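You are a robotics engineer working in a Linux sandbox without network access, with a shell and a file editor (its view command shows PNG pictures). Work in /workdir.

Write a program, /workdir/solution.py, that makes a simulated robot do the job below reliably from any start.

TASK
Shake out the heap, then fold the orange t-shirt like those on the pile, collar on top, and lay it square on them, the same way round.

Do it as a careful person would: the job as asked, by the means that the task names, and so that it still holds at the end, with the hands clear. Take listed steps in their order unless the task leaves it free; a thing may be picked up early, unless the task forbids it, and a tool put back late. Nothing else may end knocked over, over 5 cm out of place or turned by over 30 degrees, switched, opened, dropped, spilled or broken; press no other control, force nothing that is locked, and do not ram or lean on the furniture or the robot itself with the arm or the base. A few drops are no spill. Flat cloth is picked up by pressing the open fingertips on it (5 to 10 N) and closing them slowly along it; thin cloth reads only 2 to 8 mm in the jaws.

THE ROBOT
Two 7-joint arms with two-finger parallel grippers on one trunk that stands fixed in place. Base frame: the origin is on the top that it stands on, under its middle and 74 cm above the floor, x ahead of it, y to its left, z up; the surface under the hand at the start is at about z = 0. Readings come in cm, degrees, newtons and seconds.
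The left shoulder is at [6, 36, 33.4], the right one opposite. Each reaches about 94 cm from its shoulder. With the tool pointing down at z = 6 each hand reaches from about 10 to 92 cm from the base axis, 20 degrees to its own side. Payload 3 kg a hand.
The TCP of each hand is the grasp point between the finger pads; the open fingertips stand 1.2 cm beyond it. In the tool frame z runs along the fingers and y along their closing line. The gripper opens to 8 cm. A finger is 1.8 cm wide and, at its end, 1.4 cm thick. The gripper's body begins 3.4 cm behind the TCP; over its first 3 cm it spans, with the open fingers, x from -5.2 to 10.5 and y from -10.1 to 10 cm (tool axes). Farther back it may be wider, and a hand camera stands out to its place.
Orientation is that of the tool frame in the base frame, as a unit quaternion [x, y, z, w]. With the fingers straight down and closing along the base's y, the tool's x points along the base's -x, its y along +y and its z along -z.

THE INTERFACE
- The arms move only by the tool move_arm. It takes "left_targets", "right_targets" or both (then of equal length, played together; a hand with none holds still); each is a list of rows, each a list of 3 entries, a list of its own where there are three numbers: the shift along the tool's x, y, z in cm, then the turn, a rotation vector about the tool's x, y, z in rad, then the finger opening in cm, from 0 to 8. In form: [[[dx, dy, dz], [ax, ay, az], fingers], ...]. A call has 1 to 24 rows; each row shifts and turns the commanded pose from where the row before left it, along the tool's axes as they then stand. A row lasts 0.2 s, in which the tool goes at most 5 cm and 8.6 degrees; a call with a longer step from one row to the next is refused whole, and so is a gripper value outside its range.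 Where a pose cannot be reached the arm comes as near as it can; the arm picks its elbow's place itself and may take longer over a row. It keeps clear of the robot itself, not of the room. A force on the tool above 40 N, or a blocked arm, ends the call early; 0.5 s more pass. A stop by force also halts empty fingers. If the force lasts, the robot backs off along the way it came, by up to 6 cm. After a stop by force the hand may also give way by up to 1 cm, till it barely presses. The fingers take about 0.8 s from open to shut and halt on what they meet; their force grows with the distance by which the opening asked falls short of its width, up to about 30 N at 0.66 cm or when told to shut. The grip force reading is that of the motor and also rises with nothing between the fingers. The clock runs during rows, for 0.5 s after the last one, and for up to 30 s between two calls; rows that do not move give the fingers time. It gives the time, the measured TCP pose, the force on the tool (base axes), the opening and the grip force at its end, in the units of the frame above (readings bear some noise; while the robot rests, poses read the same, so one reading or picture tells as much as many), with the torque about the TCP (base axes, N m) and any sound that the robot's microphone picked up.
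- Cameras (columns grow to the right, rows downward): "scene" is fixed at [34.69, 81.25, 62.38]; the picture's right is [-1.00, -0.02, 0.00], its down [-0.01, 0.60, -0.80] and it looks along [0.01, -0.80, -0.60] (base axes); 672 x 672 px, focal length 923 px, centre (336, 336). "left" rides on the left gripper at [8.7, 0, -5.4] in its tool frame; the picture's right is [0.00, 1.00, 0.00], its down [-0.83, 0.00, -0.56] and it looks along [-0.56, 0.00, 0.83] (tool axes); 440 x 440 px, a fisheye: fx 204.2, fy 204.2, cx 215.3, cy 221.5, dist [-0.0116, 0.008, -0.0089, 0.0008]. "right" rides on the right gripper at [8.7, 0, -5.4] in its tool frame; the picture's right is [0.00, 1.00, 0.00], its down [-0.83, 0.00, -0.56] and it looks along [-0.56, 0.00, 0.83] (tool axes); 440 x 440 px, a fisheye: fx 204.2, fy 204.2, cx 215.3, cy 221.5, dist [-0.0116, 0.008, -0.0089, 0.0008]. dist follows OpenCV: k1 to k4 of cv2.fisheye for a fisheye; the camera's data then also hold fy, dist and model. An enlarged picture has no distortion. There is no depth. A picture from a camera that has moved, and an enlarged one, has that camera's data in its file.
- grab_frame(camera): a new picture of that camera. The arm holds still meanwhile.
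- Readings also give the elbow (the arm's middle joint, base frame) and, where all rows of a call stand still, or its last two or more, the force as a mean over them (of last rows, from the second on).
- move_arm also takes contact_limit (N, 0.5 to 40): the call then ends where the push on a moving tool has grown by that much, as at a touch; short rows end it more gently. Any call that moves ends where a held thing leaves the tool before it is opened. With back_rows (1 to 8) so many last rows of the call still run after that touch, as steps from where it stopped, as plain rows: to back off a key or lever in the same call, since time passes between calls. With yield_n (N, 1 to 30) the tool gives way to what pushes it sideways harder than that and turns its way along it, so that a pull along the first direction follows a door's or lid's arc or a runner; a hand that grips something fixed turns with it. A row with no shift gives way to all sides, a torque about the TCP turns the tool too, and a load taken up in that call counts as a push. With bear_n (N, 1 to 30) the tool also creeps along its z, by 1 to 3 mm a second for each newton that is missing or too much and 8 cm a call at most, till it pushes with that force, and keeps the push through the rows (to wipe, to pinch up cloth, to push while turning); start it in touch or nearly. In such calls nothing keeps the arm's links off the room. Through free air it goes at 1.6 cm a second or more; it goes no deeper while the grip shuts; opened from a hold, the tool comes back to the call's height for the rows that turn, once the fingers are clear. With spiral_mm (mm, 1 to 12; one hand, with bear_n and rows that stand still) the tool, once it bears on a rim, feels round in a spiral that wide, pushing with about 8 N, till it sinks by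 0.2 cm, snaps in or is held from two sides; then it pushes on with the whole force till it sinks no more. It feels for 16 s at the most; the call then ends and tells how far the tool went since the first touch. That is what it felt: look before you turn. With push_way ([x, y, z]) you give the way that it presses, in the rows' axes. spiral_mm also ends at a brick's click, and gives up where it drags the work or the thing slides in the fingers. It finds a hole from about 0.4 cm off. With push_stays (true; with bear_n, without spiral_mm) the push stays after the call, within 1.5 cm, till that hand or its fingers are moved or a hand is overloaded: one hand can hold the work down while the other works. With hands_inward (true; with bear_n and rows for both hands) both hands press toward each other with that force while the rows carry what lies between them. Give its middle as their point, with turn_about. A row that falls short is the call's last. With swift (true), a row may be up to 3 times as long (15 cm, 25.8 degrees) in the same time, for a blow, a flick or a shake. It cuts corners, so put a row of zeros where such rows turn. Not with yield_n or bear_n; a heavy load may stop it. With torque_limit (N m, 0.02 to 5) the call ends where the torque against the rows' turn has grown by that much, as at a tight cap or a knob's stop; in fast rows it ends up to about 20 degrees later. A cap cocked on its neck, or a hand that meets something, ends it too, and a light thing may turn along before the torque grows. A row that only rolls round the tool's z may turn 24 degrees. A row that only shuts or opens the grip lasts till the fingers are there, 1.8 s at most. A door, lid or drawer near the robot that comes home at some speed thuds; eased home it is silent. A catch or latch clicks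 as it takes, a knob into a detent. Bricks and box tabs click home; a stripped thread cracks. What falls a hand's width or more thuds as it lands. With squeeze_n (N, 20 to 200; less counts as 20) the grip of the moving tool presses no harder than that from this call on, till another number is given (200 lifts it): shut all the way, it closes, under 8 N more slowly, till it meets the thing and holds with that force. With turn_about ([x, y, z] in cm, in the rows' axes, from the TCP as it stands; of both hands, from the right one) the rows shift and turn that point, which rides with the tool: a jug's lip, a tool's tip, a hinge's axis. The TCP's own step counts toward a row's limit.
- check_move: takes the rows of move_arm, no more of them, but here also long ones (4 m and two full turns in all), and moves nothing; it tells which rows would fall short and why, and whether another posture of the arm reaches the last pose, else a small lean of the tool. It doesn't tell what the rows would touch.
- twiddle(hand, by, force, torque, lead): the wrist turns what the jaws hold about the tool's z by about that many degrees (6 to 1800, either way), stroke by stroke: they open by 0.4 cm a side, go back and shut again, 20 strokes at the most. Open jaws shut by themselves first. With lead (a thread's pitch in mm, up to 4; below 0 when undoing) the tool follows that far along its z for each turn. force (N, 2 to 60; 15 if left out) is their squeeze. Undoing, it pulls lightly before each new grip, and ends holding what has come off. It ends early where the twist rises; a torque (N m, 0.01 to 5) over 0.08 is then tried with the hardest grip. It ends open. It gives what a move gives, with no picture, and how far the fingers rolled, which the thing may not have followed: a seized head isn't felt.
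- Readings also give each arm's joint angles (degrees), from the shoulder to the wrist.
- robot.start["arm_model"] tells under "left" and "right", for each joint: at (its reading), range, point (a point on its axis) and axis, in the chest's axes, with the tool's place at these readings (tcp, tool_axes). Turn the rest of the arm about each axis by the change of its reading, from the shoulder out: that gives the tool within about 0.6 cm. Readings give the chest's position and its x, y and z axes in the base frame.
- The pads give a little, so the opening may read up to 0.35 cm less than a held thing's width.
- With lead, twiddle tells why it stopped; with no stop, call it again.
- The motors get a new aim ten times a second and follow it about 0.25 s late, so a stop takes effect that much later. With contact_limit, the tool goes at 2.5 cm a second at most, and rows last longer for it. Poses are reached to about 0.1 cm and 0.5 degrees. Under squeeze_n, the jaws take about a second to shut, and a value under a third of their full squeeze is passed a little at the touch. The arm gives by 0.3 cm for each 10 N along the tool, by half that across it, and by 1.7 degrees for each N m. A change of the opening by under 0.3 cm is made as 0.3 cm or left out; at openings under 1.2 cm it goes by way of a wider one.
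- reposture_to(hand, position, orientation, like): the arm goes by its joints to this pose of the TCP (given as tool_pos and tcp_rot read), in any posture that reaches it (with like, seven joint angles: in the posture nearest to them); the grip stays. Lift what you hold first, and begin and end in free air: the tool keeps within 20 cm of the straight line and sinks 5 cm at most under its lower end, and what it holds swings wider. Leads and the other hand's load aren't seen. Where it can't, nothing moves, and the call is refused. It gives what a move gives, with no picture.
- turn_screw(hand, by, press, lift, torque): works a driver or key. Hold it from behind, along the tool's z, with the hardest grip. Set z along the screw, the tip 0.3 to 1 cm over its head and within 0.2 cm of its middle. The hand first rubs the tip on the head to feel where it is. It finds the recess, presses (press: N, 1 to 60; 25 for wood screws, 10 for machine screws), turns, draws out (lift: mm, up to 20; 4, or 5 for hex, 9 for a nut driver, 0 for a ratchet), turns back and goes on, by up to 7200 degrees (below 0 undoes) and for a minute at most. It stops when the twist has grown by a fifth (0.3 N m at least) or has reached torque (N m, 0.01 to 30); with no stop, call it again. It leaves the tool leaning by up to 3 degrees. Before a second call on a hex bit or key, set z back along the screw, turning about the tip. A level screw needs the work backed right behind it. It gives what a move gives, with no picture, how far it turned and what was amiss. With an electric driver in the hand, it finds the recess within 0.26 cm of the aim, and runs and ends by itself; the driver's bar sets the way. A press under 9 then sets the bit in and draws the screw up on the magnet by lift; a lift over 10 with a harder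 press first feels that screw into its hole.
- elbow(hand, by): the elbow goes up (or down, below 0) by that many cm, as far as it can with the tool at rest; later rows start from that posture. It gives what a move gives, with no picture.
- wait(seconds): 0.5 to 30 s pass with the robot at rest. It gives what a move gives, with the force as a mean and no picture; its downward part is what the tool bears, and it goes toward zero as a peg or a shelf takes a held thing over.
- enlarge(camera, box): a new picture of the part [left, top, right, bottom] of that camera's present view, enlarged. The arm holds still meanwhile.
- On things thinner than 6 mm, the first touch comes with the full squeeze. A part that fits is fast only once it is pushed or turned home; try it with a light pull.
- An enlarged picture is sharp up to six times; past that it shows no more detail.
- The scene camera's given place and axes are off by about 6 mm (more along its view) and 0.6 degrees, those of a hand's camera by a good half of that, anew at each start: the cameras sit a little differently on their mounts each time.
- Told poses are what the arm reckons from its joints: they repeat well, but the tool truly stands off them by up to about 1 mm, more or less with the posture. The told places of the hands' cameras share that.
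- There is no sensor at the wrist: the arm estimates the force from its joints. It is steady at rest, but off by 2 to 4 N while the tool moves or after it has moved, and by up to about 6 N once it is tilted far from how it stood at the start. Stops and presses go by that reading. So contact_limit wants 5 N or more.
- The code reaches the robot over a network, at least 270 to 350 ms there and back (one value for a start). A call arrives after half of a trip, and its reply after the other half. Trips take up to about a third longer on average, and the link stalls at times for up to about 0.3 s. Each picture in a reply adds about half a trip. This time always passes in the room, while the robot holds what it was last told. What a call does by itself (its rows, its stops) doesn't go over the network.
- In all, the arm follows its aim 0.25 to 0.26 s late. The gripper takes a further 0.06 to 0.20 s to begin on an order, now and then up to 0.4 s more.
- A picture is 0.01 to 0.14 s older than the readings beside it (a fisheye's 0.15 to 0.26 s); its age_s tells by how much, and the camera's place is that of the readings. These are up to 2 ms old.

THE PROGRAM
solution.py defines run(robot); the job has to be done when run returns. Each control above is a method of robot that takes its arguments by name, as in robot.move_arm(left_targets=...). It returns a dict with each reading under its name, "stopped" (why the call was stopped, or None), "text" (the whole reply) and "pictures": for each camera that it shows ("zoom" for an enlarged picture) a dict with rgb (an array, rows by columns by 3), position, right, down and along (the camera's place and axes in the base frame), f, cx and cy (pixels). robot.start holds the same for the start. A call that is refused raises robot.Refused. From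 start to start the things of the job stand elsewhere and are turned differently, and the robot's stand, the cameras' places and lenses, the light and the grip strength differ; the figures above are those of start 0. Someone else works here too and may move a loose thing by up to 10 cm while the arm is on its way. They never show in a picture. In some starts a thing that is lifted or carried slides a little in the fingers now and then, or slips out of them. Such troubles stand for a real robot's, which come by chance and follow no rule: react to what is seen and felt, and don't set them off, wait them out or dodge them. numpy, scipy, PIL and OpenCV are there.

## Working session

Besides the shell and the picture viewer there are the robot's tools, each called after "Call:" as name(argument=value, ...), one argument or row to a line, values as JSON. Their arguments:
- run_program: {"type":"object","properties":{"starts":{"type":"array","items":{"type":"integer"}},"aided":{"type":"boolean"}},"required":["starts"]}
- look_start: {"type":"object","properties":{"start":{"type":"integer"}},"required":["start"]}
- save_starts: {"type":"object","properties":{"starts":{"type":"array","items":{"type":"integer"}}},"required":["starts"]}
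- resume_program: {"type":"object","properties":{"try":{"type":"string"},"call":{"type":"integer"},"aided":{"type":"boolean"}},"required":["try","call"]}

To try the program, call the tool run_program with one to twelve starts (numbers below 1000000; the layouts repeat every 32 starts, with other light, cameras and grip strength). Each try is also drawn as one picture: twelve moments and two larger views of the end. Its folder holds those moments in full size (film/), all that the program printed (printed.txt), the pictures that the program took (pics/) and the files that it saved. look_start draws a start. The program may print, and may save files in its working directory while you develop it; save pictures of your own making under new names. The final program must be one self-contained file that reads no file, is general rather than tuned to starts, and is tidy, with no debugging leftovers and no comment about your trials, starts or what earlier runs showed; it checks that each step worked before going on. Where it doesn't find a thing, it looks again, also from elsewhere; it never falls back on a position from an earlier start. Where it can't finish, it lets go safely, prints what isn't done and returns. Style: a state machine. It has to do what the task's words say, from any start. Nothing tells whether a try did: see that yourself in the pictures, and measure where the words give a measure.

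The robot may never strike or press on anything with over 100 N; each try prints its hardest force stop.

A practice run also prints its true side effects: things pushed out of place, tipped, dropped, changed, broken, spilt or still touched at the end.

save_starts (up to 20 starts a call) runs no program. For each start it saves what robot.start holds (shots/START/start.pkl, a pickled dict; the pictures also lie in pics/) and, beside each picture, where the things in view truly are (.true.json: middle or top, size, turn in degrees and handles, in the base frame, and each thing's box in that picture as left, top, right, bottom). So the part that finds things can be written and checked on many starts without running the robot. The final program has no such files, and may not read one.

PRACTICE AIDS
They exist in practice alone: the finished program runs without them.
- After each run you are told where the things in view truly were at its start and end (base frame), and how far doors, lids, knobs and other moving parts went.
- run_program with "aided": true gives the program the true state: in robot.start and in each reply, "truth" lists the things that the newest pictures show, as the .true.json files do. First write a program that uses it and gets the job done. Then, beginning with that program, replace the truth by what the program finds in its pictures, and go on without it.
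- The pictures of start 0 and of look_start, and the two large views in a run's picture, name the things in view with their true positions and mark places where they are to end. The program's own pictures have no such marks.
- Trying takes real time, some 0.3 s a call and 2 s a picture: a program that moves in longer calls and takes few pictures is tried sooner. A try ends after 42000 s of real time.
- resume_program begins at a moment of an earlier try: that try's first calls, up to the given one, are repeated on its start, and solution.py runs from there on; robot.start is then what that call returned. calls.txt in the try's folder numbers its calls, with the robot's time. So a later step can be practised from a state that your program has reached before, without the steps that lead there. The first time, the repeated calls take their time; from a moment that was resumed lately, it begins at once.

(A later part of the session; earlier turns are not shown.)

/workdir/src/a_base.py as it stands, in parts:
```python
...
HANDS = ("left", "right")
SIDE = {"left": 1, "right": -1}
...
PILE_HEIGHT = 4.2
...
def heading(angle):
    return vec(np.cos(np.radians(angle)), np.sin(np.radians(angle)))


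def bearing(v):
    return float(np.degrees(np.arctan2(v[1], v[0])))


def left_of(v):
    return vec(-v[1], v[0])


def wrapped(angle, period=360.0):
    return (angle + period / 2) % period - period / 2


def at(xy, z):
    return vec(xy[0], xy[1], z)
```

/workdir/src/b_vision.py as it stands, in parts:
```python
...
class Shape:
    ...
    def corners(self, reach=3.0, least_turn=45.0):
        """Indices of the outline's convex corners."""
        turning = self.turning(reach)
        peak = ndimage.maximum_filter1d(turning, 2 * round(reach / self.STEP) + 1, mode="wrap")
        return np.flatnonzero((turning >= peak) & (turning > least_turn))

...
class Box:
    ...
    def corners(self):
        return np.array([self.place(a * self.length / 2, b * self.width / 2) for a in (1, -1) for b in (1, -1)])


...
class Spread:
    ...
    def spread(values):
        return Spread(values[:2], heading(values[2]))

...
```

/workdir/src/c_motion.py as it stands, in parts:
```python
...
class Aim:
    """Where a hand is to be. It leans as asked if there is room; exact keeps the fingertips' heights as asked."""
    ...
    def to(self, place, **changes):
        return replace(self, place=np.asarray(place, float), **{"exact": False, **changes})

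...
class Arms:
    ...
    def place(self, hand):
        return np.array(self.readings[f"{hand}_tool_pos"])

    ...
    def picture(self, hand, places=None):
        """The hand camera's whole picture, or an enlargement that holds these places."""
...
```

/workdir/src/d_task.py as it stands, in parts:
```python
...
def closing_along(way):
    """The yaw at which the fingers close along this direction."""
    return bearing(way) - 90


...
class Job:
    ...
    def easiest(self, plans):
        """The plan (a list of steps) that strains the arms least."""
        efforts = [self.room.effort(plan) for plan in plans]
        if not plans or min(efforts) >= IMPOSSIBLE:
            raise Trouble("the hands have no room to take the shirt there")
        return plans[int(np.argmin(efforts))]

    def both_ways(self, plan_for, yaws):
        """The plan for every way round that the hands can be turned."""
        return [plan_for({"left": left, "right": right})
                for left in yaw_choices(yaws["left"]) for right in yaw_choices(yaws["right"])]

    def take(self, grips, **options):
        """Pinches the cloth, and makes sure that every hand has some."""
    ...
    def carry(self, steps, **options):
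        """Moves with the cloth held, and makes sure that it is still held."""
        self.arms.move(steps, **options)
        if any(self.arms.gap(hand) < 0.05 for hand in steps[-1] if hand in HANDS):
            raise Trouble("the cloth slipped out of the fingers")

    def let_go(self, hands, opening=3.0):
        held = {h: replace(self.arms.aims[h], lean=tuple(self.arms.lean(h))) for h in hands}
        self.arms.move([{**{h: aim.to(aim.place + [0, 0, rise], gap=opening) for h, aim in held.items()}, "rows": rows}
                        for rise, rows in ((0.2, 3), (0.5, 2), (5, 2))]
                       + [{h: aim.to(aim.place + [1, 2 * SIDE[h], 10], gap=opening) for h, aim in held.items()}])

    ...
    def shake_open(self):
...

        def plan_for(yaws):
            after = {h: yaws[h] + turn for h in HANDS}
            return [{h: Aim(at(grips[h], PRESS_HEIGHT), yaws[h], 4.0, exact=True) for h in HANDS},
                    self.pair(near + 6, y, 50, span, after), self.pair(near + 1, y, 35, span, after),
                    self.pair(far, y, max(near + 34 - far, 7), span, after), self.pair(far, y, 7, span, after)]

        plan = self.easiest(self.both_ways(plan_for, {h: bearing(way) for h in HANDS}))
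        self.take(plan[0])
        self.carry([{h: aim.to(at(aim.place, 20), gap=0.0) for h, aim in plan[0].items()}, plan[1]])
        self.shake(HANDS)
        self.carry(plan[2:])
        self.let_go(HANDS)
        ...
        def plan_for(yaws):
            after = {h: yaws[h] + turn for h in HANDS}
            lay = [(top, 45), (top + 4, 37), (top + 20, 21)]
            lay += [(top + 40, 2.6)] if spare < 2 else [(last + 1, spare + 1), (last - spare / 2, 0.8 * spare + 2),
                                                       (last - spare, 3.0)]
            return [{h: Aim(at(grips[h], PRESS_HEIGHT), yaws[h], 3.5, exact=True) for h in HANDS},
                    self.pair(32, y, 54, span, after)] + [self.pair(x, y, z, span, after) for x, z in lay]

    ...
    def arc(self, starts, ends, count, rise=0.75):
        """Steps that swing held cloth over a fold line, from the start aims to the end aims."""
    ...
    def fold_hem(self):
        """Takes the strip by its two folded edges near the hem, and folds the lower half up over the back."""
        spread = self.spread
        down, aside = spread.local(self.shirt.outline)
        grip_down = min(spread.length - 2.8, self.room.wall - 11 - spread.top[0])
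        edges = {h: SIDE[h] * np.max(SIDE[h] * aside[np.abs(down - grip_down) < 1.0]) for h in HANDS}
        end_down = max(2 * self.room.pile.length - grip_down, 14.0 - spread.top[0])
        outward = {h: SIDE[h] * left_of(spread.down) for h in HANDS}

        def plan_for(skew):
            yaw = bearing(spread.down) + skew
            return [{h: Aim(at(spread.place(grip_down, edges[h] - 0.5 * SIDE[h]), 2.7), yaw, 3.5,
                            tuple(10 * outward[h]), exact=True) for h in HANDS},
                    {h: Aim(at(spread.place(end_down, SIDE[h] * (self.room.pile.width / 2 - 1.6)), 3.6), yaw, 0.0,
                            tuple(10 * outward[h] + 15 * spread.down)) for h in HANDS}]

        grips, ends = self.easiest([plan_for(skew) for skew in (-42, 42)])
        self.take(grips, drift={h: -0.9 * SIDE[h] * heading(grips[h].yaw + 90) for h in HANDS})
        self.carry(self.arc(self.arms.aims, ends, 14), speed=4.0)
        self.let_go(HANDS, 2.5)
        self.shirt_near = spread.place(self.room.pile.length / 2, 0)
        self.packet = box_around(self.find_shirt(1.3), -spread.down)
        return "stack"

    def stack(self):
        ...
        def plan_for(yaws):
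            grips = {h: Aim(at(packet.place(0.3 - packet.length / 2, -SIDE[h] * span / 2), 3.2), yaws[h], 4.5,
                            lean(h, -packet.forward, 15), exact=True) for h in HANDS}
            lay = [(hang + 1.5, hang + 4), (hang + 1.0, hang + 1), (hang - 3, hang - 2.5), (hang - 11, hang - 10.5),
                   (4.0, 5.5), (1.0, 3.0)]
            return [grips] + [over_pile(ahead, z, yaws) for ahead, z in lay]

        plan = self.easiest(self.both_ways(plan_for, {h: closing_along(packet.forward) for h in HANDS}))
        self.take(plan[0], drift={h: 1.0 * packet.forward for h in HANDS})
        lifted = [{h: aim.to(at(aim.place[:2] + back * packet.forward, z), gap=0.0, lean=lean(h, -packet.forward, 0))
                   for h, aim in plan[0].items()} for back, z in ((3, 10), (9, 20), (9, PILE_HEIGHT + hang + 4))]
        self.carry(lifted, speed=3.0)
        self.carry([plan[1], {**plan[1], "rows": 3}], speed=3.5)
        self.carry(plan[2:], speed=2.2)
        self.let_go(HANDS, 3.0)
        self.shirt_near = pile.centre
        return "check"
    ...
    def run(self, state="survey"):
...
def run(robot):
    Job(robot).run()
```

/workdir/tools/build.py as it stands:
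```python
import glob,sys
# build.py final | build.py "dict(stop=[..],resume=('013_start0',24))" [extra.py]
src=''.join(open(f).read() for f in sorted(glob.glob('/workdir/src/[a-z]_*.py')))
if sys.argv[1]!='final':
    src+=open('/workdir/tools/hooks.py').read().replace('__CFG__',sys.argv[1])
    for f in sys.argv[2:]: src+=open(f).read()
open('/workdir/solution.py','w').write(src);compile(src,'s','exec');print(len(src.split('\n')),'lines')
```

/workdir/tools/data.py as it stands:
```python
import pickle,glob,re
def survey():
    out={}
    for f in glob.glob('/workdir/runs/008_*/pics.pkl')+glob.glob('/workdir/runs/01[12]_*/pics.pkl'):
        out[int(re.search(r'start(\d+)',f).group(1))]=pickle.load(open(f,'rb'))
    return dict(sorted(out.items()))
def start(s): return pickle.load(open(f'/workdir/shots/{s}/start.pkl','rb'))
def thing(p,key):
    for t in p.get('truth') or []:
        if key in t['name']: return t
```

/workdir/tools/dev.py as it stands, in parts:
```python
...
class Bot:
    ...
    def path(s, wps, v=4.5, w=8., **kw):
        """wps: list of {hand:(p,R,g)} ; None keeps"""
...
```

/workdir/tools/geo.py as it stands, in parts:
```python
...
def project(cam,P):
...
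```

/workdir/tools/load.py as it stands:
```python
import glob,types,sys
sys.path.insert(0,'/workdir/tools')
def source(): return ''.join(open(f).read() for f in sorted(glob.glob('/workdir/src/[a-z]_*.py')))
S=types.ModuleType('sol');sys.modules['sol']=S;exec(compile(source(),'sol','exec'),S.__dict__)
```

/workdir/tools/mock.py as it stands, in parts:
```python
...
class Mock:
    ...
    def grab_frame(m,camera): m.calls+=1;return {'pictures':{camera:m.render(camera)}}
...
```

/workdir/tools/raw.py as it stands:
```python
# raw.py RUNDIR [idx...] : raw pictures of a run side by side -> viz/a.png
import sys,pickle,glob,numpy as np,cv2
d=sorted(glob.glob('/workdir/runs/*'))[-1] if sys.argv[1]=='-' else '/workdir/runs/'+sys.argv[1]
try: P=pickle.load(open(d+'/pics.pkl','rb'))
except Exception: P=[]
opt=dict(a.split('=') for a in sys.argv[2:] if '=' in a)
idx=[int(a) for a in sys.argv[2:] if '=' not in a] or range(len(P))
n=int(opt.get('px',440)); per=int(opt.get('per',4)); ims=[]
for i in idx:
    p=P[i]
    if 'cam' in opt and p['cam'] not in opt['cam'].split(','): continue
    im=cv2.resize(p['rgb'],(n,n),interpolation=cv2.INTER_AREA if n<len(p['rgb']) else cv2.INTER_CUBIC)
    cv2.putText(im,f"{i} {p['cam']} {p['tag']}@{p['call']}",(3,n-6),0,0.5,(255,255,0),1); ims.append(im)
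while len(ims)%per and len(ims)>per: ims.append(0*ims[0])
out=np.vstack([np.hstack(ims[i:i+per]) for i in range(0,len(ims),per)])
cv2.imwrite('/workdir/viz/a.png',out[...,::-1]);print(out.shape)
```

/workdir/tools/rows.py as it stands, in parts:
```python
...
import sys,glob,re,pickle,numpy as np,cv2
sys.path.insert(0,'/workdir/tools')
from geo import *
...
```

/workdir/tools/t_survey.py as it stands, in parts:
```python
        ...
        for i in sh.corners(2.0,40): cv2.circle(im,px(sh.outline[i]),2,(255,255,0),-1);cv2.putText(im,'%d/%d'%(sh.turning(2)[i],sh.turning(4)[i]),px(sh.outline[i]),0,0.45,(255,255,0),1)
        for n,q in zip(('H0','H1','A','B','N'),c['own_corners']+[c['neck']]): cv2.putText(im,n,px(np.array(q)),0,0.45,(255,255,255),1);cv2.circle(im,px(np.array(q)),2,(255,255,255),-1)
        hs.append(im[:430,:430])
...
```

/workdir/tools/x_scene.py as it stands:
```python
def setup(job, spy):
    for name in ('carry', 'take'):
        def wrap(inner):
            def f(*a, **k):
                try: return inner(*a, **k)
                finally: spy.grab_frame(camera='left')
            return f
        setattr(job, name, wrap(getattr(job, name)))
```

```bash
cd /workdir; python3 - <<'EOF'
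p='/workdir/src/d_task.py'; s=open(p).read()
a=s.index("        def plan_for(skew):"); b=s.index("        self.carry(self.arc(self.arms.aims, ends, 14)")
s=s[:a]+'''        def plan_for(yaws):
            return [{h: Aim(at(spread.place(grip_down, edges[h] - 0.5 * SIDE[h]), 2.7), yaws[h], 3.5,
                            tuple(10 * outward[h]), exact=True) for h in HANDS},
                    {h: Aim(at(spread.place(end_down, SIDE[h] * (self.room.pile.width / 2 - 1.4)), 3.6), yaws[h], 0.0,
                            tuple(10 * outward[h] + 15 * spread.down)) for h in HANDS}]

        grips, ends = self.easiest([plan for skew in (-42, 42) for plan in
                                    self.both_ways(plan_for, {h: bearing(spread.down) + skew for h in HANDS})])
        closing = heading(grips["left"].yaw + 90)
        self.take(grips, drift={h: -0.9 * closing * np.sign(closing @ outward[h]) for h in HANDS})
'''+s[b:]
open(p,'w').write(s)
EOF
cd tools; OMP_NUM_THREADS=1 python3 mock.py 22 | tail -8; cd ..; python3 tools/build.py "dict(resume=('013_start22',60),limit={'recover':0})" tools/x_scene.py
```

```text
    fold_hem pin left [58.7  7.8  2.7] cam dir [0.7 0.7] lean [-0. 10.]
    fold_hem pin right [57.4 -7.8  2.7] cam dir [-0.7 -0.7] lean [ -0. -10.]
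    fold_hem rel left [24.8  7.3  3.7] cam dir [0.6 0.6] lean [30.  5.]
    fold_hem rel right [24.8 -7.2  3.7] cam dir [-0.7 -0.7] lean [25. -5.]
    stack pin left [38.6  7.   3.2] cam dir [-0.  1.] lean [15.  5.]
    stack pin right [38.5 -7.   3.2] cam dir [-0. -1.] lean [15. -5.]
    stack rel left [ 44.3 -33.8   7.3] cam dir [-0.2  0.9] lean [-0. 20.]
    stack rel right [ 46.4 -47.7   7.3] cam dir [ 0.2 -1. ] lean [10. 10.]
1151 lines
```

Call:
resume_program(
  try="013_start22",
  call=60,
  aided=true,
)

```text
start 22: the program ran to its end; ended at 231 s after 29 calls; force stops 0; side effects: none; picture: runs/017_start22/film.png
truly, at the start (base frame, cm): orange t-shirt middle [47.1, 34.4, 3.2], its own corners (two of the hem, then the upper outer ends) [[39.9, 29.4, 0.2], [45.9, 34.1, 0.1], [55.3, 27.1, 0.1], [38.8, 38.7, 0.1]], the middle of its top edge [56.3, 35.3, 0.2], 21% lying open
truly, at the end (base frame, cm): orange t-shirt middle [53.6, -39.1, 4.9], its own corners (two of the hem, then the upper outer ends) [[65.0, -28.7, 2.2], [63.8, -50.2, 0.2], [54.9, -38.3, 5.0], [56.7, -39.4, 4.7]], the middle of its top edge [63.3, -36.5, 4.8], 32% lying open; folded teal t-shirt middle [55.2, -39.3, 3.1], turned -83.0 degrees; folded white t-shirt middle [55.2, -38.6, 1.0], turned -85.0 degrees; flowerpot middle [53.0, -64.5, 4.5], turned 180.0 degrees
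The shirt lies folded on the pile.
fold_hem@60 stack@73 check@86 t 229.6 real 1085
```

```bash
cd /workdir; d=$(ls -d runs/* | tail -1); echo $d; cat $d/notes.txt; cut -c1-260 $d/log.txt; python3 tools/raw.py - per=4
```

```text
runs/017_start22
== fold_hem call 60 t 0 real 0
   hem Hem(middle=([62.9, -0.3]), up=([-1. , -0.1]), width=(30.60), error=(1.52))
   spread Spread(top=([20.1, -2.8]), down=([1., 0.]), length=42.82, misfit=0.59)
   packet Box(centre=([28.9, -3.6]), forward=([-1., -0.]), length=(20.89), width=(19.22))
   open 0.25 top 4.3
== stack call 73 t 194.1 real 412
   open 0.31 top 7.2
== check call 86 t 225.5 real 1071
   laid Box(centre=([ 55.5, -38.7]), forward=([1. , 0.2]), length=(21.90), width=(18.98))
   open 0.32 top 7.2
61 fold_hem move_arm t=164.0 n=13 L(52.7,2.7,25.5) g5.77 Fz0.2 J(3,8,32,123,6,44) R(48.1,-19.7,25.4) g5.81 Fz0.0 J(50,-14,-32,145,4,43)  
62 fold_hem move_arm t=167.2 n=12 L(59.9,7.1,13.0) g3.48 Fz-0.7 J(-6,30,33,117,-12,34) R(60.3,-10.7,12.9) g3.51 Fz0.9 J(48,27,-25,118,34,38)  
63 fold_hem move_arm t=168.8 n=3 L(59.9,7.1,2.7) g3.48 Fz-1.2 J(0,42,25,114,-19,24) R(60.4,-10.7,2.7) g3.51 Fz0.4 J(43,39,-18,114,44,30)  
64 fold_hem move_arm t=172.0 n=12 L(60.5,6.2,1.5) g0.26 Fz6.8 J(2,45,24,111,-20,24) R(59.8,-9.8,1.6) g0.22 Fz7.1 J(44,41,-17,114,44,28)  
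66 fold_hem move_arm t=177.2 n=19 L(22.7,4.3,3.4) g0.26 Fz0.3 J(2,25,47,154,11,22) R(23.0,-10.1,3.4) g0.18 Fz1.7 J(64,15,-15,156,59,40)  
68 fold_hem move_arm t=185.3 n=9 L(23.8,6.5,13.6) g2.44 Fz-0.2 J(-21,-7,71,154,41,54) R(24.1,-12.0,13.6) g2.48 Fz0.4 J(59,-6,-20,160,34,54)  
69 fold_hem move_arm t=188.9 n=13 L(29.3,1.9,25.8) g5.25 Fz-1.4 J(-21,-41,69,142,46,73) R(30.1,-20.7,25.8) g5.29 Fz1.2 J(42,-35,-14,161,-0,67)  
70 fold_hem move_arm t=192.1 n=12 L(34.8,-2.6,38.0) g7.99 Fz-0.1 J(-40,-48,70,117,47,96) R(36.0,-29.4,38.0) g7.99 Fz-0.4 J(30,-41,-16,146,-7,84)  
71 fold_hem elbow t=194.1 n=0 L(34.8,-2.6,38.0) g7.99 Fz0.2 J(-4,-15,50,120,19,78) R(36.1,-29.4,38.0) g7.99 Fz-0.4 J(30,-41,-16,146,-7,84)  
74 stack move_arm t=197.6 n=7 L(36.1,20.0,38.0) g7.99 Fz-0.9 J(-3,-37,24,142,17,83) R(58.8,-39.4,38.0) g7.99 Fz1.4 J(27,1,-31,108,0,81)  
76 stack move_arm t=203.5 n=21 L(38.9,3.5,12.9) g4.51 Fz-0.5 J(12,11,28,139,13,40) R(39.4,-10.3,12.9) g4.48 Fz1.1 J(39,6,-11,146,55,47)  
77 stack move_arm t=205.0 n=3 L(38.9,3.7,3.2) g4.51 Fz1.1 J(16,27,24,138,6,27) R(39.2,-10.3,3.2) g4.48 Fz1.8 J(37,25,-12,141,78,51)  
78 stack move_arm t=208.2 n=12 L(37.6,3.5,2.0) g0.26 Fz3.9 J(17,28,24,139,6,24) R(37.8,-9.6,2.4) g0.85 Fz3.7 J(38,25,-10,142,81,50)  
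80 stack move_arm t=211.7 n=11 L(29.6,3.4,29.5) g0.26 Fz-2.2 J(24,-28,29,150,21,53) R(30.2,-10.7,29.5) g0.52 Fz0.7 J(34,-26,-12,158,52,71)  
82 stack move_arm t=217.2 n=21 L(66.4,-30.3,29.7) g0.22 Fz-6.7 J(35,55,19,63,-20,15) R(68.5,-44.0,29.6) g0.44 Fz-0.1 J(10,8,-20,123,61,31)  
84 stack move_arm t=222.2 n=18 L(44.7,-33.7,7.3) g0.22 Fz-2.2 J(43,60,22,74,-14,32) R(47.0,-47.6,7.2) g0.44 Fz6.8 J(10,24,-28,132,28,57)  
86 stack move_arm t=225.5 n=9 L(45.5,-31.8,17.0) g3.03 Fz-2.1 J(39,48,26,81,-12,37) R(47.7,-49.5,17.0) g3.0 Fz-0.2 J(10,12,-33,128,18,69)  
87 check move_arm t=229.6 n=16 L(36.0,19.9,38.1) g7.99 Fz-0.4 J(15,-34,9,142,9,81) R(59.2,-39.2,38.0) g7.99 Fz0.0 J(21,2,-25,107,0,81)  
(1320, 1760, 3)
```

View /workdir/viz/a.png

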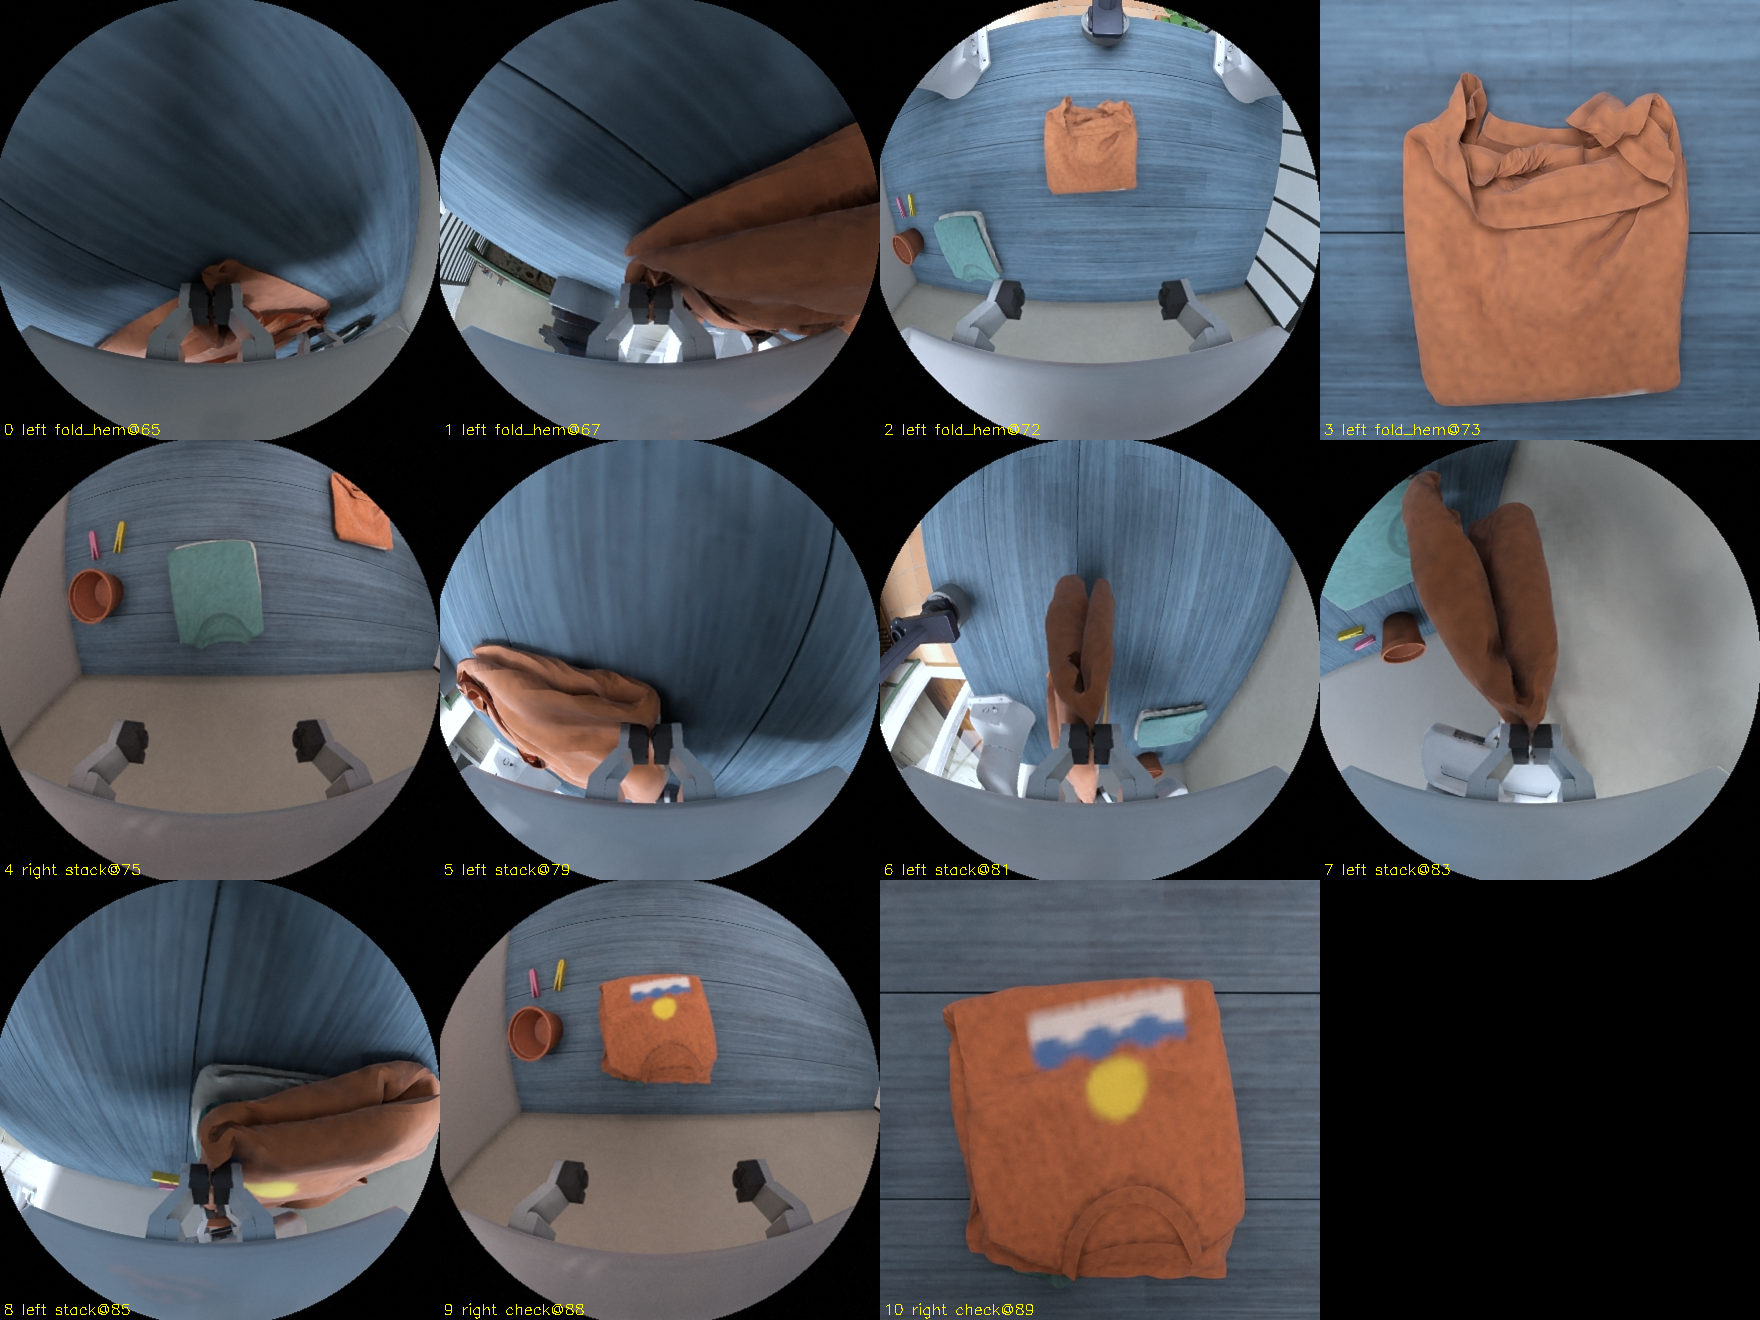

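```bash
cd /workdir
python3 - <<'EOF'
p='/workdir/src/d_task.py'; s=open(p).read()
s=s.replace("end_down = max(2 * self.room.pile.length - grip_down, 14.0 - spread.top[0])","end_down = 2 * self.room.pile.length + 6.4 - grip_down")
s=s.replace("edges[h] - 0.5 * SIDE[h]), 2.7)","edges[h] - 0.9 * SIDE[h]), 2.7)")
s=s.replace("(self.room.pile.width / 2 - 1.4)), 3.6)","(self.room.pile.width / 2 - 1.9)), 4.2)")
s=s.replace("drift={h: -0.9 * closing","drift={h: -1.6 * closing")
s=s.replace("drift={h: 1.0 * packet.forward","drift={h: 1.9 * packet.forward")
s=s.replace("(4.0, 5.5), (1.0, 3.0)]","(4.5, 5.5), (1.6, 3.2)]")
open(p,'w').write(s)
EOF
cat >> tools/x_scene.py <<'EOF'
    inner_check = job.check
    def check():
        out = inner_check()
        p = job.room.pile
        job.arms.picture('left', np.array([at(c, z) for c in p.corners() for z in (0, 9)]))
        pickle.dump(spy.pics, open('pics.pkl', 'wb'))
        return out
    job.check = check
EOF
python3 tools/build.py "dict(resume=('013_start22',60),limit={'recover':0})" tools/x_scene.py
```

```text
1159 lines
```

Call:
resume_program(
  try="013_start22",
  call=60,
  aided=true,
)

```text
start 22: the program ran to its end; ended at 228 s after 30 calls; force stops 0; side effects: none; picture: runs/018_start22/film.png
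truly, at the start (base frame, cm): orange t-shirt middle [47.1, 34.4, 3.2], its own corners (two of the hem, then the upper outer ends) [[39.9, 29.4, 0.2], [45.9, 34.1, 0.1], [55.3, 27.1, 0.1], [38.8, 38.7, 0.1]], the middle of its top edge [56.3, 35.3, 0.2], 21% lying open
truly, at the end (base frame, cm): orange t-shirt middle [53.5, -39.9, 5.3], its own corners (two of the hem, then the upper outer ends) [[59.9, -30.5, 4.9], [65.8, -46.7, 3.9], [58.6, -41.7, 5.4], [56.9, -41.8, 5.8]], the middle of its top edge [64.1, -35.8, 4.3], 32% lying open; folded teal t-shirt middle [55.2, -39.3, 3.1], turned -83.0 degrees; folded white t-shirt middle [55.2, -38.6, 1.0], turned -85.0 degrees; flowerpot middle [53.0, -64.5, 4.5], turned 180.0 degrees
The shirt lies folded on the pile.
fold_hem@60 stack@73 check@86 t 225.9 real 637
```

```bash
cd /workdir; d=$(ls -d runs/* | tail -1); echo $d; cat $d/notes.txt; grep -v "g7.99.*g7.99" $d/log.txt | cut -c1-260; python3 tools/raw.py - per=4
```

```text
runs/018_start22
== fold_hem call 60 t 0 real 0
   hem Hem(middle=([62.9, -0.3]), up=([-1. , -0.1]), width=(30.60), error=(1.52))
   spread Spread(top=([20.1, -2.8]), down=([1., 0.]), length=42.82, misfit=0.59)
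   packet Box(centre=([31.1, -2.9]), forward=([-1. , -0.1]), length=(21.11), width=(19.18))
   open 0.26 top 5.4
== stack call 73 t 189.2 real 196
   open 0.3 top 8.4
== check call 86 t 221.8 real 623
   laid Box(centre=([ 54.9, -39.5]), forward=([1. , 0.2]), length=(22.40), width=(22.19))
   open 0.32 top 8.0
61 fold_hem move_arm t=164.0 n=13 L(52.6,2.5,25.4) g5.77 Fz1.0 J(4,8,31,124,6,44) R(48.1,-19.5,25.5) g5.81 Fz-0.2 J(63,-16,-45,145,-2,43)  
62 fold_hem move_arm t=167.3 n=12 L(59.8,6.7,12.8) g3.48 Fz-1.0 J(2,29,26,117,-6,33) R(60.2,-10.3,12.9) g3.51 Fz1.0 J(58,29,-35,117,41,41)  
63 fold_hem move_arm t=168.7 n=3 L(60.0,6.6,2.8) g3.48 Fz-0.8 J(6,41,21,114,-10,23) R(60.4,-10.3,2.7) g3.51 Fz1.2 J(51,42,-26,113,52,34)  
64 fold_hem move_arm t=171.9 n=12 L(59.1,5.2,1.7) g0.3 Fz8.8 J(8,42,20,114,-11,21) R(61.4,-8.8,1.6) g0.37 Fz9.2 J(51,45,-25,109,51,34)  
66 fold_hem move_arm t=176.4 n=14 L(28.9,4.3,3.9) g0.3 Fz0.9 J(-4,27,46,149,11,25) R(29.5,-9.4,4.0) g0.37 Fz1.3 J(70,18,-26,150,55,41)  
68 fold_hem move_arm t=179.8 n=9 L(30.2,6.2,14.2) g2.52 Fz-1.5 J(-23,0,66,150,34,47) R(30.4,-11.4,14.2) g2.44 Fz-0.4 J(68,-6,-32,156,28,46)  
69 fold_hem move_arm t=183.4 n=13 L(32.5,1.8,26.1) g5.29 Fz-1.4 J(-19,-27,66,139,34,65) R(33.3,-20.3,26.1) g5.25 Fz-0.2 J(42,-33,-14,159,-3,62)  
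70 fold_hem move_arm t=186.6 n=12 L(34.8,-2.6,38.0) g7.99 Fz-0.5 J(-26,-28,66,120,31,83) R(36.0,-29.4,38.1) g7.96 Fz1.7 J(20,-40,-7,146,-2,83)  
71 fold_hem reposture_to t=189.2 n=0 L(34.8,-2.6,38.0) g7.99 Fz0.0 J(32,-10,18,121,10,75) R(36.0,-29.4,38.1) g7.96 Fz1.9 J(20,-40,-7,146,-2,83)  
74 stack move_arm t=193.3 n=7 L(35.9,20.0,38.0) g7.99 Fz-0.1 J(23,-33,2,142,6,81) R(58.8,-39.2,38.0) g7.96 Fz0.2 J(15,1,-18,108,-0,81)  
76 stack move_arm t=199.4 n=21 L(40.8,5.0,13.0) g4.51 Fz0.2 J(39,10,-1,139,27,40) R(41.8,-8.9,13.1) g4.48 Fz2.5 J(27,9,0,142,52,48)  
77 stack move_arm t=200.8 n=3 L(40.8,5.1,3.1) g4.51 Fz-0.1 J(39,25,1,136,37,29) R(42.0,-8.8,3.2) g4.48 Fz1.9 J(27,26,0,136,68,44)  
78 stack move_arm t=204.0 n=12 L(38.5,4.5,2.1) g0.7 Fz7.8 J(39,26,4,138,40,26) R(39.8,-8.4,2.3) g0.26 Fz3.3 J(27,26,2,138,72,42)  
80 stack move_arm t=207.5 n=11 L(31.5,4.1,29.6) g0.63 Fz-2.9 J(53,-24,-3,150,2,50) R(32.9,-9.7,29.8) g0.26 Fz-0.5 J(24,-27,1,157,57,64)  
82 stack move_arm t=212.8 n=20 L(66.5,-30.4,29.4) g0.63 Fz-6.6 J(49,53,-1,62,15,15) R(68.6,-44.2,29.5) g0.22 Fz-0.7 J(1,8,-11,123,59,30)  
84 stack move_arm t=217.8 n=18 L(45.0,-33.8,7.7) g0.59 Fz-0.8 J(54,57,7,74,23,32) R(47.2,-47.4,7.4) g0.22 Fz2.0 J(4,24,-22,130,18,59)  
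86 stack move_arm t=221.8 n=9 L(46.1,-31.7,17.3) g3.0 Fz-2.1 J(52,45,7,81,22,38) R(48.3,-49.5,17.4) g3.0 Fz1.6 J(5,13,-25,126,11,72)  
(1320, 1760, 3)
```

View /workdir/viz/a.png

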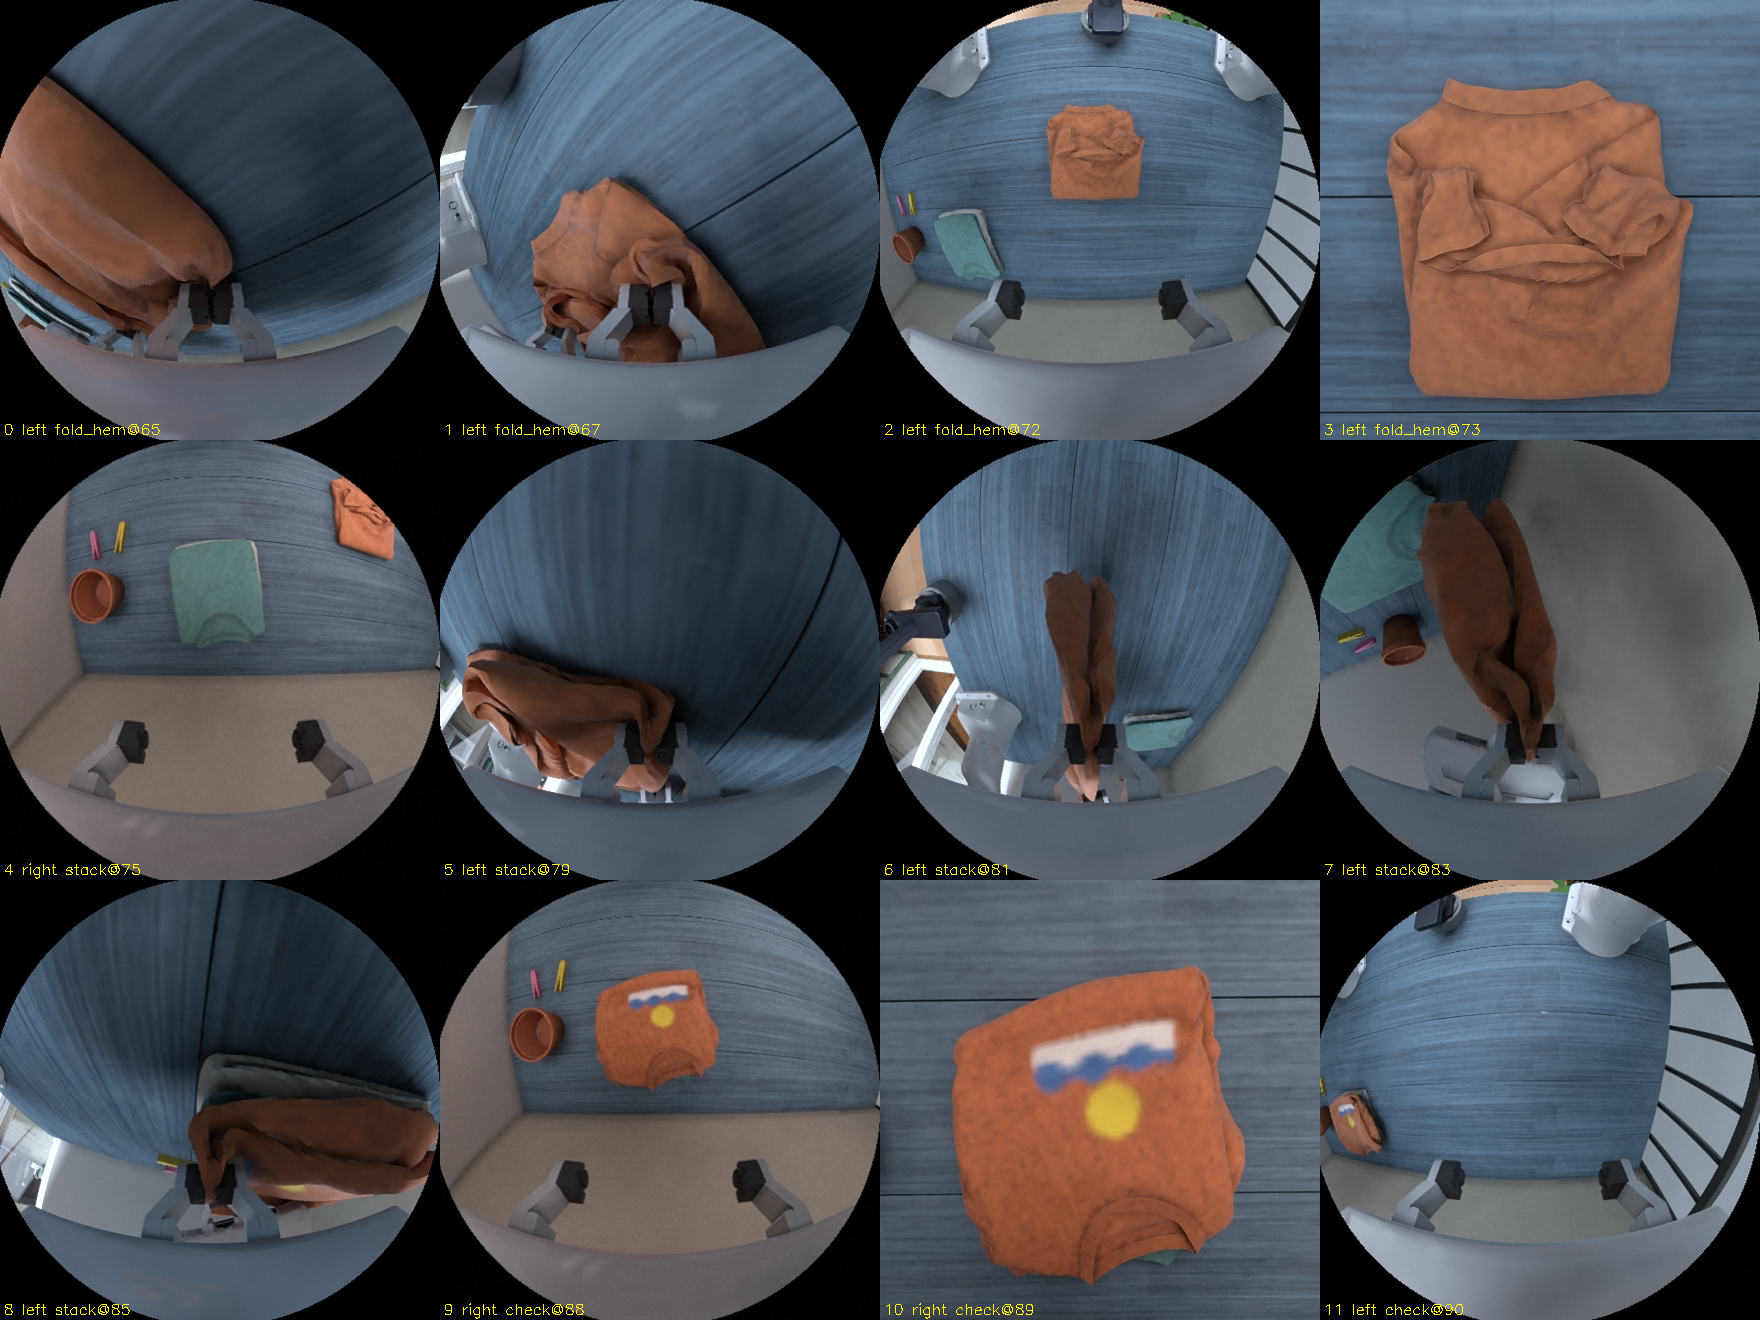

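```bash
cd /workdir; cat > tools/final.py <<'EOF'
# final.py RUN.. : last look at the pile, redrawn from above, with the pile's true outline (white), +-2.5 (grey) and true corners
import sys,glob,pickle,numpy as np,cv2
sys.path.insert(0,'/workdir/tools')
from geo import *
opt=dict(a.split('=') for a in sys.argv[1:] if '=' in a); s=float(opt.get('s',14)); per=int(opt.get('per',4)); z=float(opt.get('z',6.0))
ims=[]
for run in [a for a in sys.argv[1:] if '=' not in a]:
  for d in sorted(glob.glob(f'/workdir/runs/{run}*'),key=lambda d:int(d.split('start')[1])):
    try: P=[p for p in pickle.load(open(d+'/pics.pkl','rb')) if p['tag'] in('check','adjust') and p['cam']=='right']
    except Exception: continue
    P=[p for p in P if p['zoom']] or P
    for p in (P if opt.get('all') else P[-1:]):
        import data
        st=int(d.split('start')[1]); T=data.thing(p,'teal') or data.pile(st%32); O=data.thing(p,'orange')
        c=np.array(T['centre'][:2]); a=np.radians(T['yaw']+90); f=np.array([np.cos(a),np.sin(a)]); l=np.array([-f[1],f[0]])
        u=16-np.arange(int(32*s))/s; v=15-np.arange(int(30*s))/s; U,V=np.meshgrid(u,v,indexing='ij')
        X=c+U[...,None]*f+V[...,None]*l
        uu,vv=project(p,np.dstack([X,np.full_like(U,z)])); im=cv2.remap(p['rgb'],uu.astype('f4'),vv.astype('f4'),cv2.INTER_LINEAR)
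        px=lambda a,b:(int((15-b)*s),int((16-a)*s))
        for g,col in((0,(255,255,255)),(2.5,(140,140,140)),(-2.5,(140,140,140))):
            cv2.rectangle(im,px(11.45+g,9.45+g),px(-11.45-g,-9.45-g),col,1)
        if O:
            for k,q in enumerate(O['own_corners']+[O['neck']]):
                r=np.array(q[:2])-c; cv2.circle(im,px(r@f,r@l),3,(0,255,255),-1); cv2.putText(im,'HHSSN'[k]+'%.1f'%q[2],px(r@f,r@l),0,.4,(0,255,255),1)
        cv2.putText(im,d.split('/')[-1]+f"@{p['call']}"+(f" top {O['top_z']}" if O else ''),(3,im.shape[0]-6),0,.5,(255,255,0),1); ims.append(im)
while len(ims)>per and len(ims)%per: ims.append(0*ims[0])
out=np.vstack([np.hstack(ims[i:i+per]) for i in range(0,len(ims),per)])
cv2.imwrite('/workdir/viz/a.png',out[...,::-1]);print(out.shape)
EOF
cat >> tools/data.py <<'EOF'
def pile(s):
    for p in survey()[s]:
        t=thing(p,'teal')
        if t: return t
EOF
python3 tools/final.py 017 018 s=20; python3 -c "
import pickle
for r in ('017','018'):
  P=pickle.load(open(f'runs/{r}_start22/pics.pkl','rb'))
  for p in P:
    if p['zoom']: print([t for t in p['truth'] if 'orange' in t['name']])"
```

```text
(640, 1200, 3)
[{'name': 'orange t-shirt', 'centre': [30.1, -2.7, 1.5], 'corners': [[21.1, -11.8, 2.5], [39.2, -11.3, 1.5], [37.3, 6.9, 2.6], [19.5, 4.7, 1.9]], 'top_z': 4.3, 'own_corners': [[21.1, -0.8, 3.7], [17.8, -7.4, 1.0], [30.9, -0.6, 1.8], [31.4, -4.0, 1.6]], 'lies_open': 0.25, 'neck': [20.6, -1.7, 0.2]}]
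[{'name': 'orange t-shirt', 'centre': [53.6, -39.1, 4.9], 'corners': [[63.9, -51.3, 0.4], [65.7, -27.2, 2.6], [43.7, -31.3, 5.5], [45.2, -49.9, 6.1]], 'top_z': 7.2, 'own_corners': [[65.0, -28.7, 2.2], [63.8, -50.2, 0.2], [54.9, -38.3, 5.0], [56.7, -39.4, 4.7]], 'lies_open': 0.32, 'neck': [63.3, -36.5, 4.8]}]
[{'name': 'orange t-shirt', 'centre': [32.5, -2.3, 1.6], 'corners': [[23.1, -11.3, 0.4], [40.8, -11.1, 2.1], [40.8, 6.7, 2.0], [21.7, 4.7, 1.2]], 'top_z': 5.4, 'own_corners': [[28.1, -0.7, 2.8], [29.4, -5.8, 4.2], [31.1, -0.9, 1.5], [31.9, -4.4, 1.4]], 'lies_open': 0.26, 'neck': [20.7, -2.9, 0.7]}]
[{'name': 'orange t-shirt', 'centre': [53.5, -39.9, 5.3], 'corners': [[47.4, -50.7, 4.2], [66.2, -47.6, 3.4], [60.6, -27.8, 5.2], [43.1, -31.4, 5.3]], 'top_z': 8.0, 'own_corners': [[59.9, -30.5, 4.9], [65.8, -46.7, 3.9], [58.6, -41.7, 5.4], [56.9, -41.8, 5.8]], 'lies_open': 0.32, 'neck': [64.1, -35.8, 4.3]}]
```

View /workdir/viz/a.png

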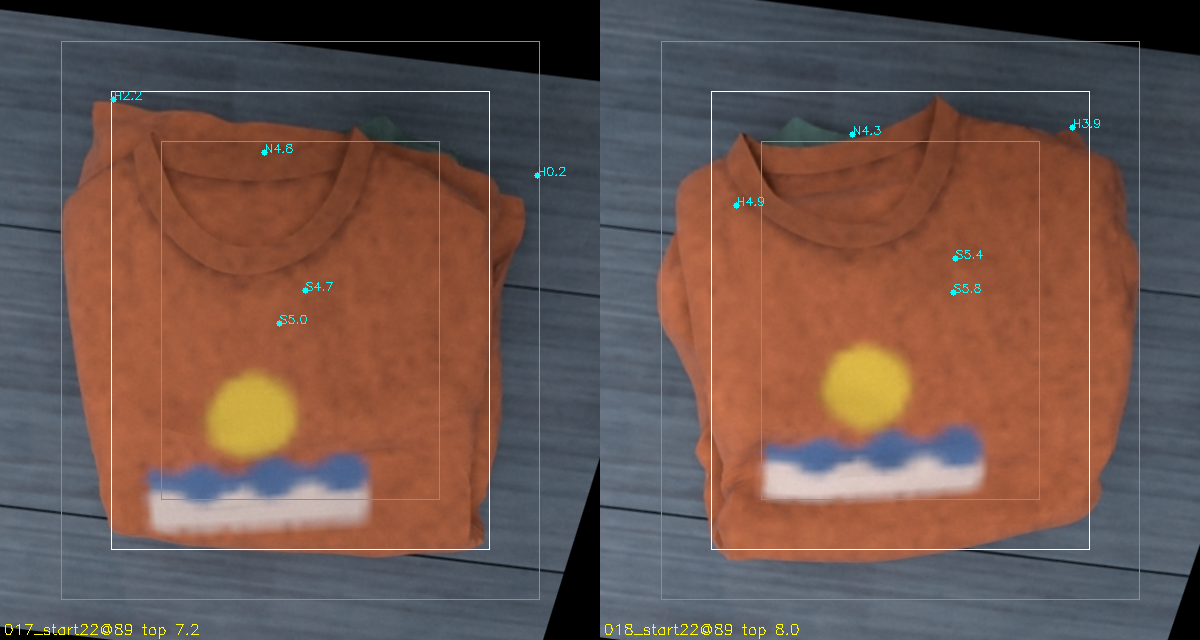

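```bash
cd /workdir
cat > tools/x_stack.py <<'EOF'
RUN = int(re.search(r'runs/(\d+)_', os.getcwd()).group(1))
def setup(job, spy):
    self = job; A = job.arms
    fast = RUN % 2 == 0
    def stack():
        spy.tag = 'stack'
        packet, pile = self.packet, self.room.pile
        span = 13.4
        turn = wrapped(bearing(pile.forward) - bearing(-packet.forward))
        hang = packet.length - 0.5
        def lean(hand, far, amount):
            return tuple(amount * far + 8 * SIDE[hand] * left_of(far))
        def over_pile(ahead, z, yaws):
            return {h: Aim(at(pile.place(ahead - pile.length / 2, SIDE[h] * span / 2), PILE_HEIGHT + z),
                           yaws[h] + turn, 0.0, lean(h, pile.forward, 0)) for h in HANDS}
        def plan_for(yaws):
            grips = {h: Aim(at(packet.place(1.2 - packet.length / 2, -SIDE[h] * span / 2), 3.0), yaws[h], 6.0,
                            lean(h, -packet.forward, 10), exact=True) for h in HANDS}
            lay = [(hang + 2.5, hang + 4), (hang + 2.0, hang + 1), (hang - 2, hang - 2.5), (hang - 10, hang - 10.5), (5.0, 5.5), (2.4, 3.2)]
            return [grips] + [over_pile(ahead, z, yaws) for ahead, z in lay]
        plan = self.easiest(self.both_ways(plan_for, {h: closing_along(packet.forward) for h in HANDS}))
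        self.take(plan[0], drift={h: 2.6 * packet.forward for h in HANDS}, force=9.5)
        lifted = [{h: aim.to(at(aim.place[:2] + back * packet.forward, z), gap=0.0, lean=lean(h, -packet.forward, 0))
                   for h, aim in plan[0].items()} for back, z in ((4, 10), (9, 19), (6, PILE_HEIGHT + hang + 3))]
        if fast:
            self.carry(lifted + plan[1:], speed=4.9)
        else:
            self.carry(lifted, speed=3.0); spy.grab_frame(camera='left'); spy.grab_frame(camera='right')
            self.carry([plan[1], {**plan[1], "rows": 3}], speed=3.5); spy.grab_frame(camera='left'); spy.grab_frame(camera='right')
            self.carry(plan[2:], speed=2.2)
        self.let_go(HANDS, 3.5)
        self.shirt_near = pile.centre
        return "check"
    job.stack = stack
EOF
python3 tools/build.py "dict(resume=('018_start22',73),limit={'recover':0})" tools/x_stack.py
```

```text
1177 lines
```

Call:
resume_program(
  try="018_start22",
  call=73,
  aided=true,
)

```text
start 22: the program ran to its end; ended at 223 s after 14 calls; force stops 0; side effects: none; picture: runs/019_start22/film.png
truly, at the start (base frame, cm): orange t-shirt middle [47.1, 34.4, 3.2], its own corners (two of the hem, then the upper outer ends) [[39.9, 29.4, 0.2], [45.9, 34.1, 0.1], [55.3, 27.1, 0.1], [38.8, 38.7, 0.1]], the middle of its top edge [56.3, 35.3, 0.2], 21% lying open
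truly, at the end (base frame, cm): orange t-shirt middle [52.7, -39.9, 5.5], its own corners (two of the hem, then the upper outer ends) [[60.7, -33.0, 5.5], [63.8, -48.3, 5.0], [55.0, -39.8, 5.0], [55.1, -42.4, 5.9]], the middle of its top edge [63.8, -37.2, 4.3], 30% lying open; folded teal t-shirt middle [55.2, -39.3, 3.1], turned -83.0 degrees; folded white t-shirt middle [55.2, -38.6, 1.0], turned -85.0 degrees; flowerpot middle [53.0, -64.5, 4.5], turned 180.0 degrees
The shirt lies folded on the pile.
check@84 t 221.8 real 575
```

Call:
resume_program(
  try="018_start22",
  call=73,
  aided=true,
)

```text
start 22: the program ran to its end; ended at 221 s after 9 calls; force stops 0; side effects: none; picture: runs/020_start22/film.png
truly, at the start (base frame, cm): orange t-shirt middle [47.1, 34.4, 3.2], its own corners (two of the hem, then the upper outer ends) [[39.9, 29.4, 0.2], [45.9, 34.1, 0.1], [55.3, 27.1, 0.1], [38.8, 38.7, 0.1]], the middle of its top edge [56.3, 35.3, 0.2], 21% lying open
truly, at the end (base frame, cm): orange t-shirt middle [52.7, -39.8, 5.6], its own corners (two of the hem, then the upper outer ends) [[60.0, -32.4, 4.3], [62.1, -46.8, 5.7], [55.9, -39.7, 5.3], [55.4, -41.9, 6.1]], the middle of its top edge [63.6, -36.7, 4.3], 29% lying open; folded teal t-shirt middle [55.2, -39.3, 3.1], turned -83.0 degrees; folded white t-shirt middle [55.2, -38.6, 1.0], turned -85.0 degrees; flowerpot middle [53.0, -64.5, 4.5], turned 180.0 degrees
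The shirt lies folded on the pile.
check@79 t 219.8 real 540
```

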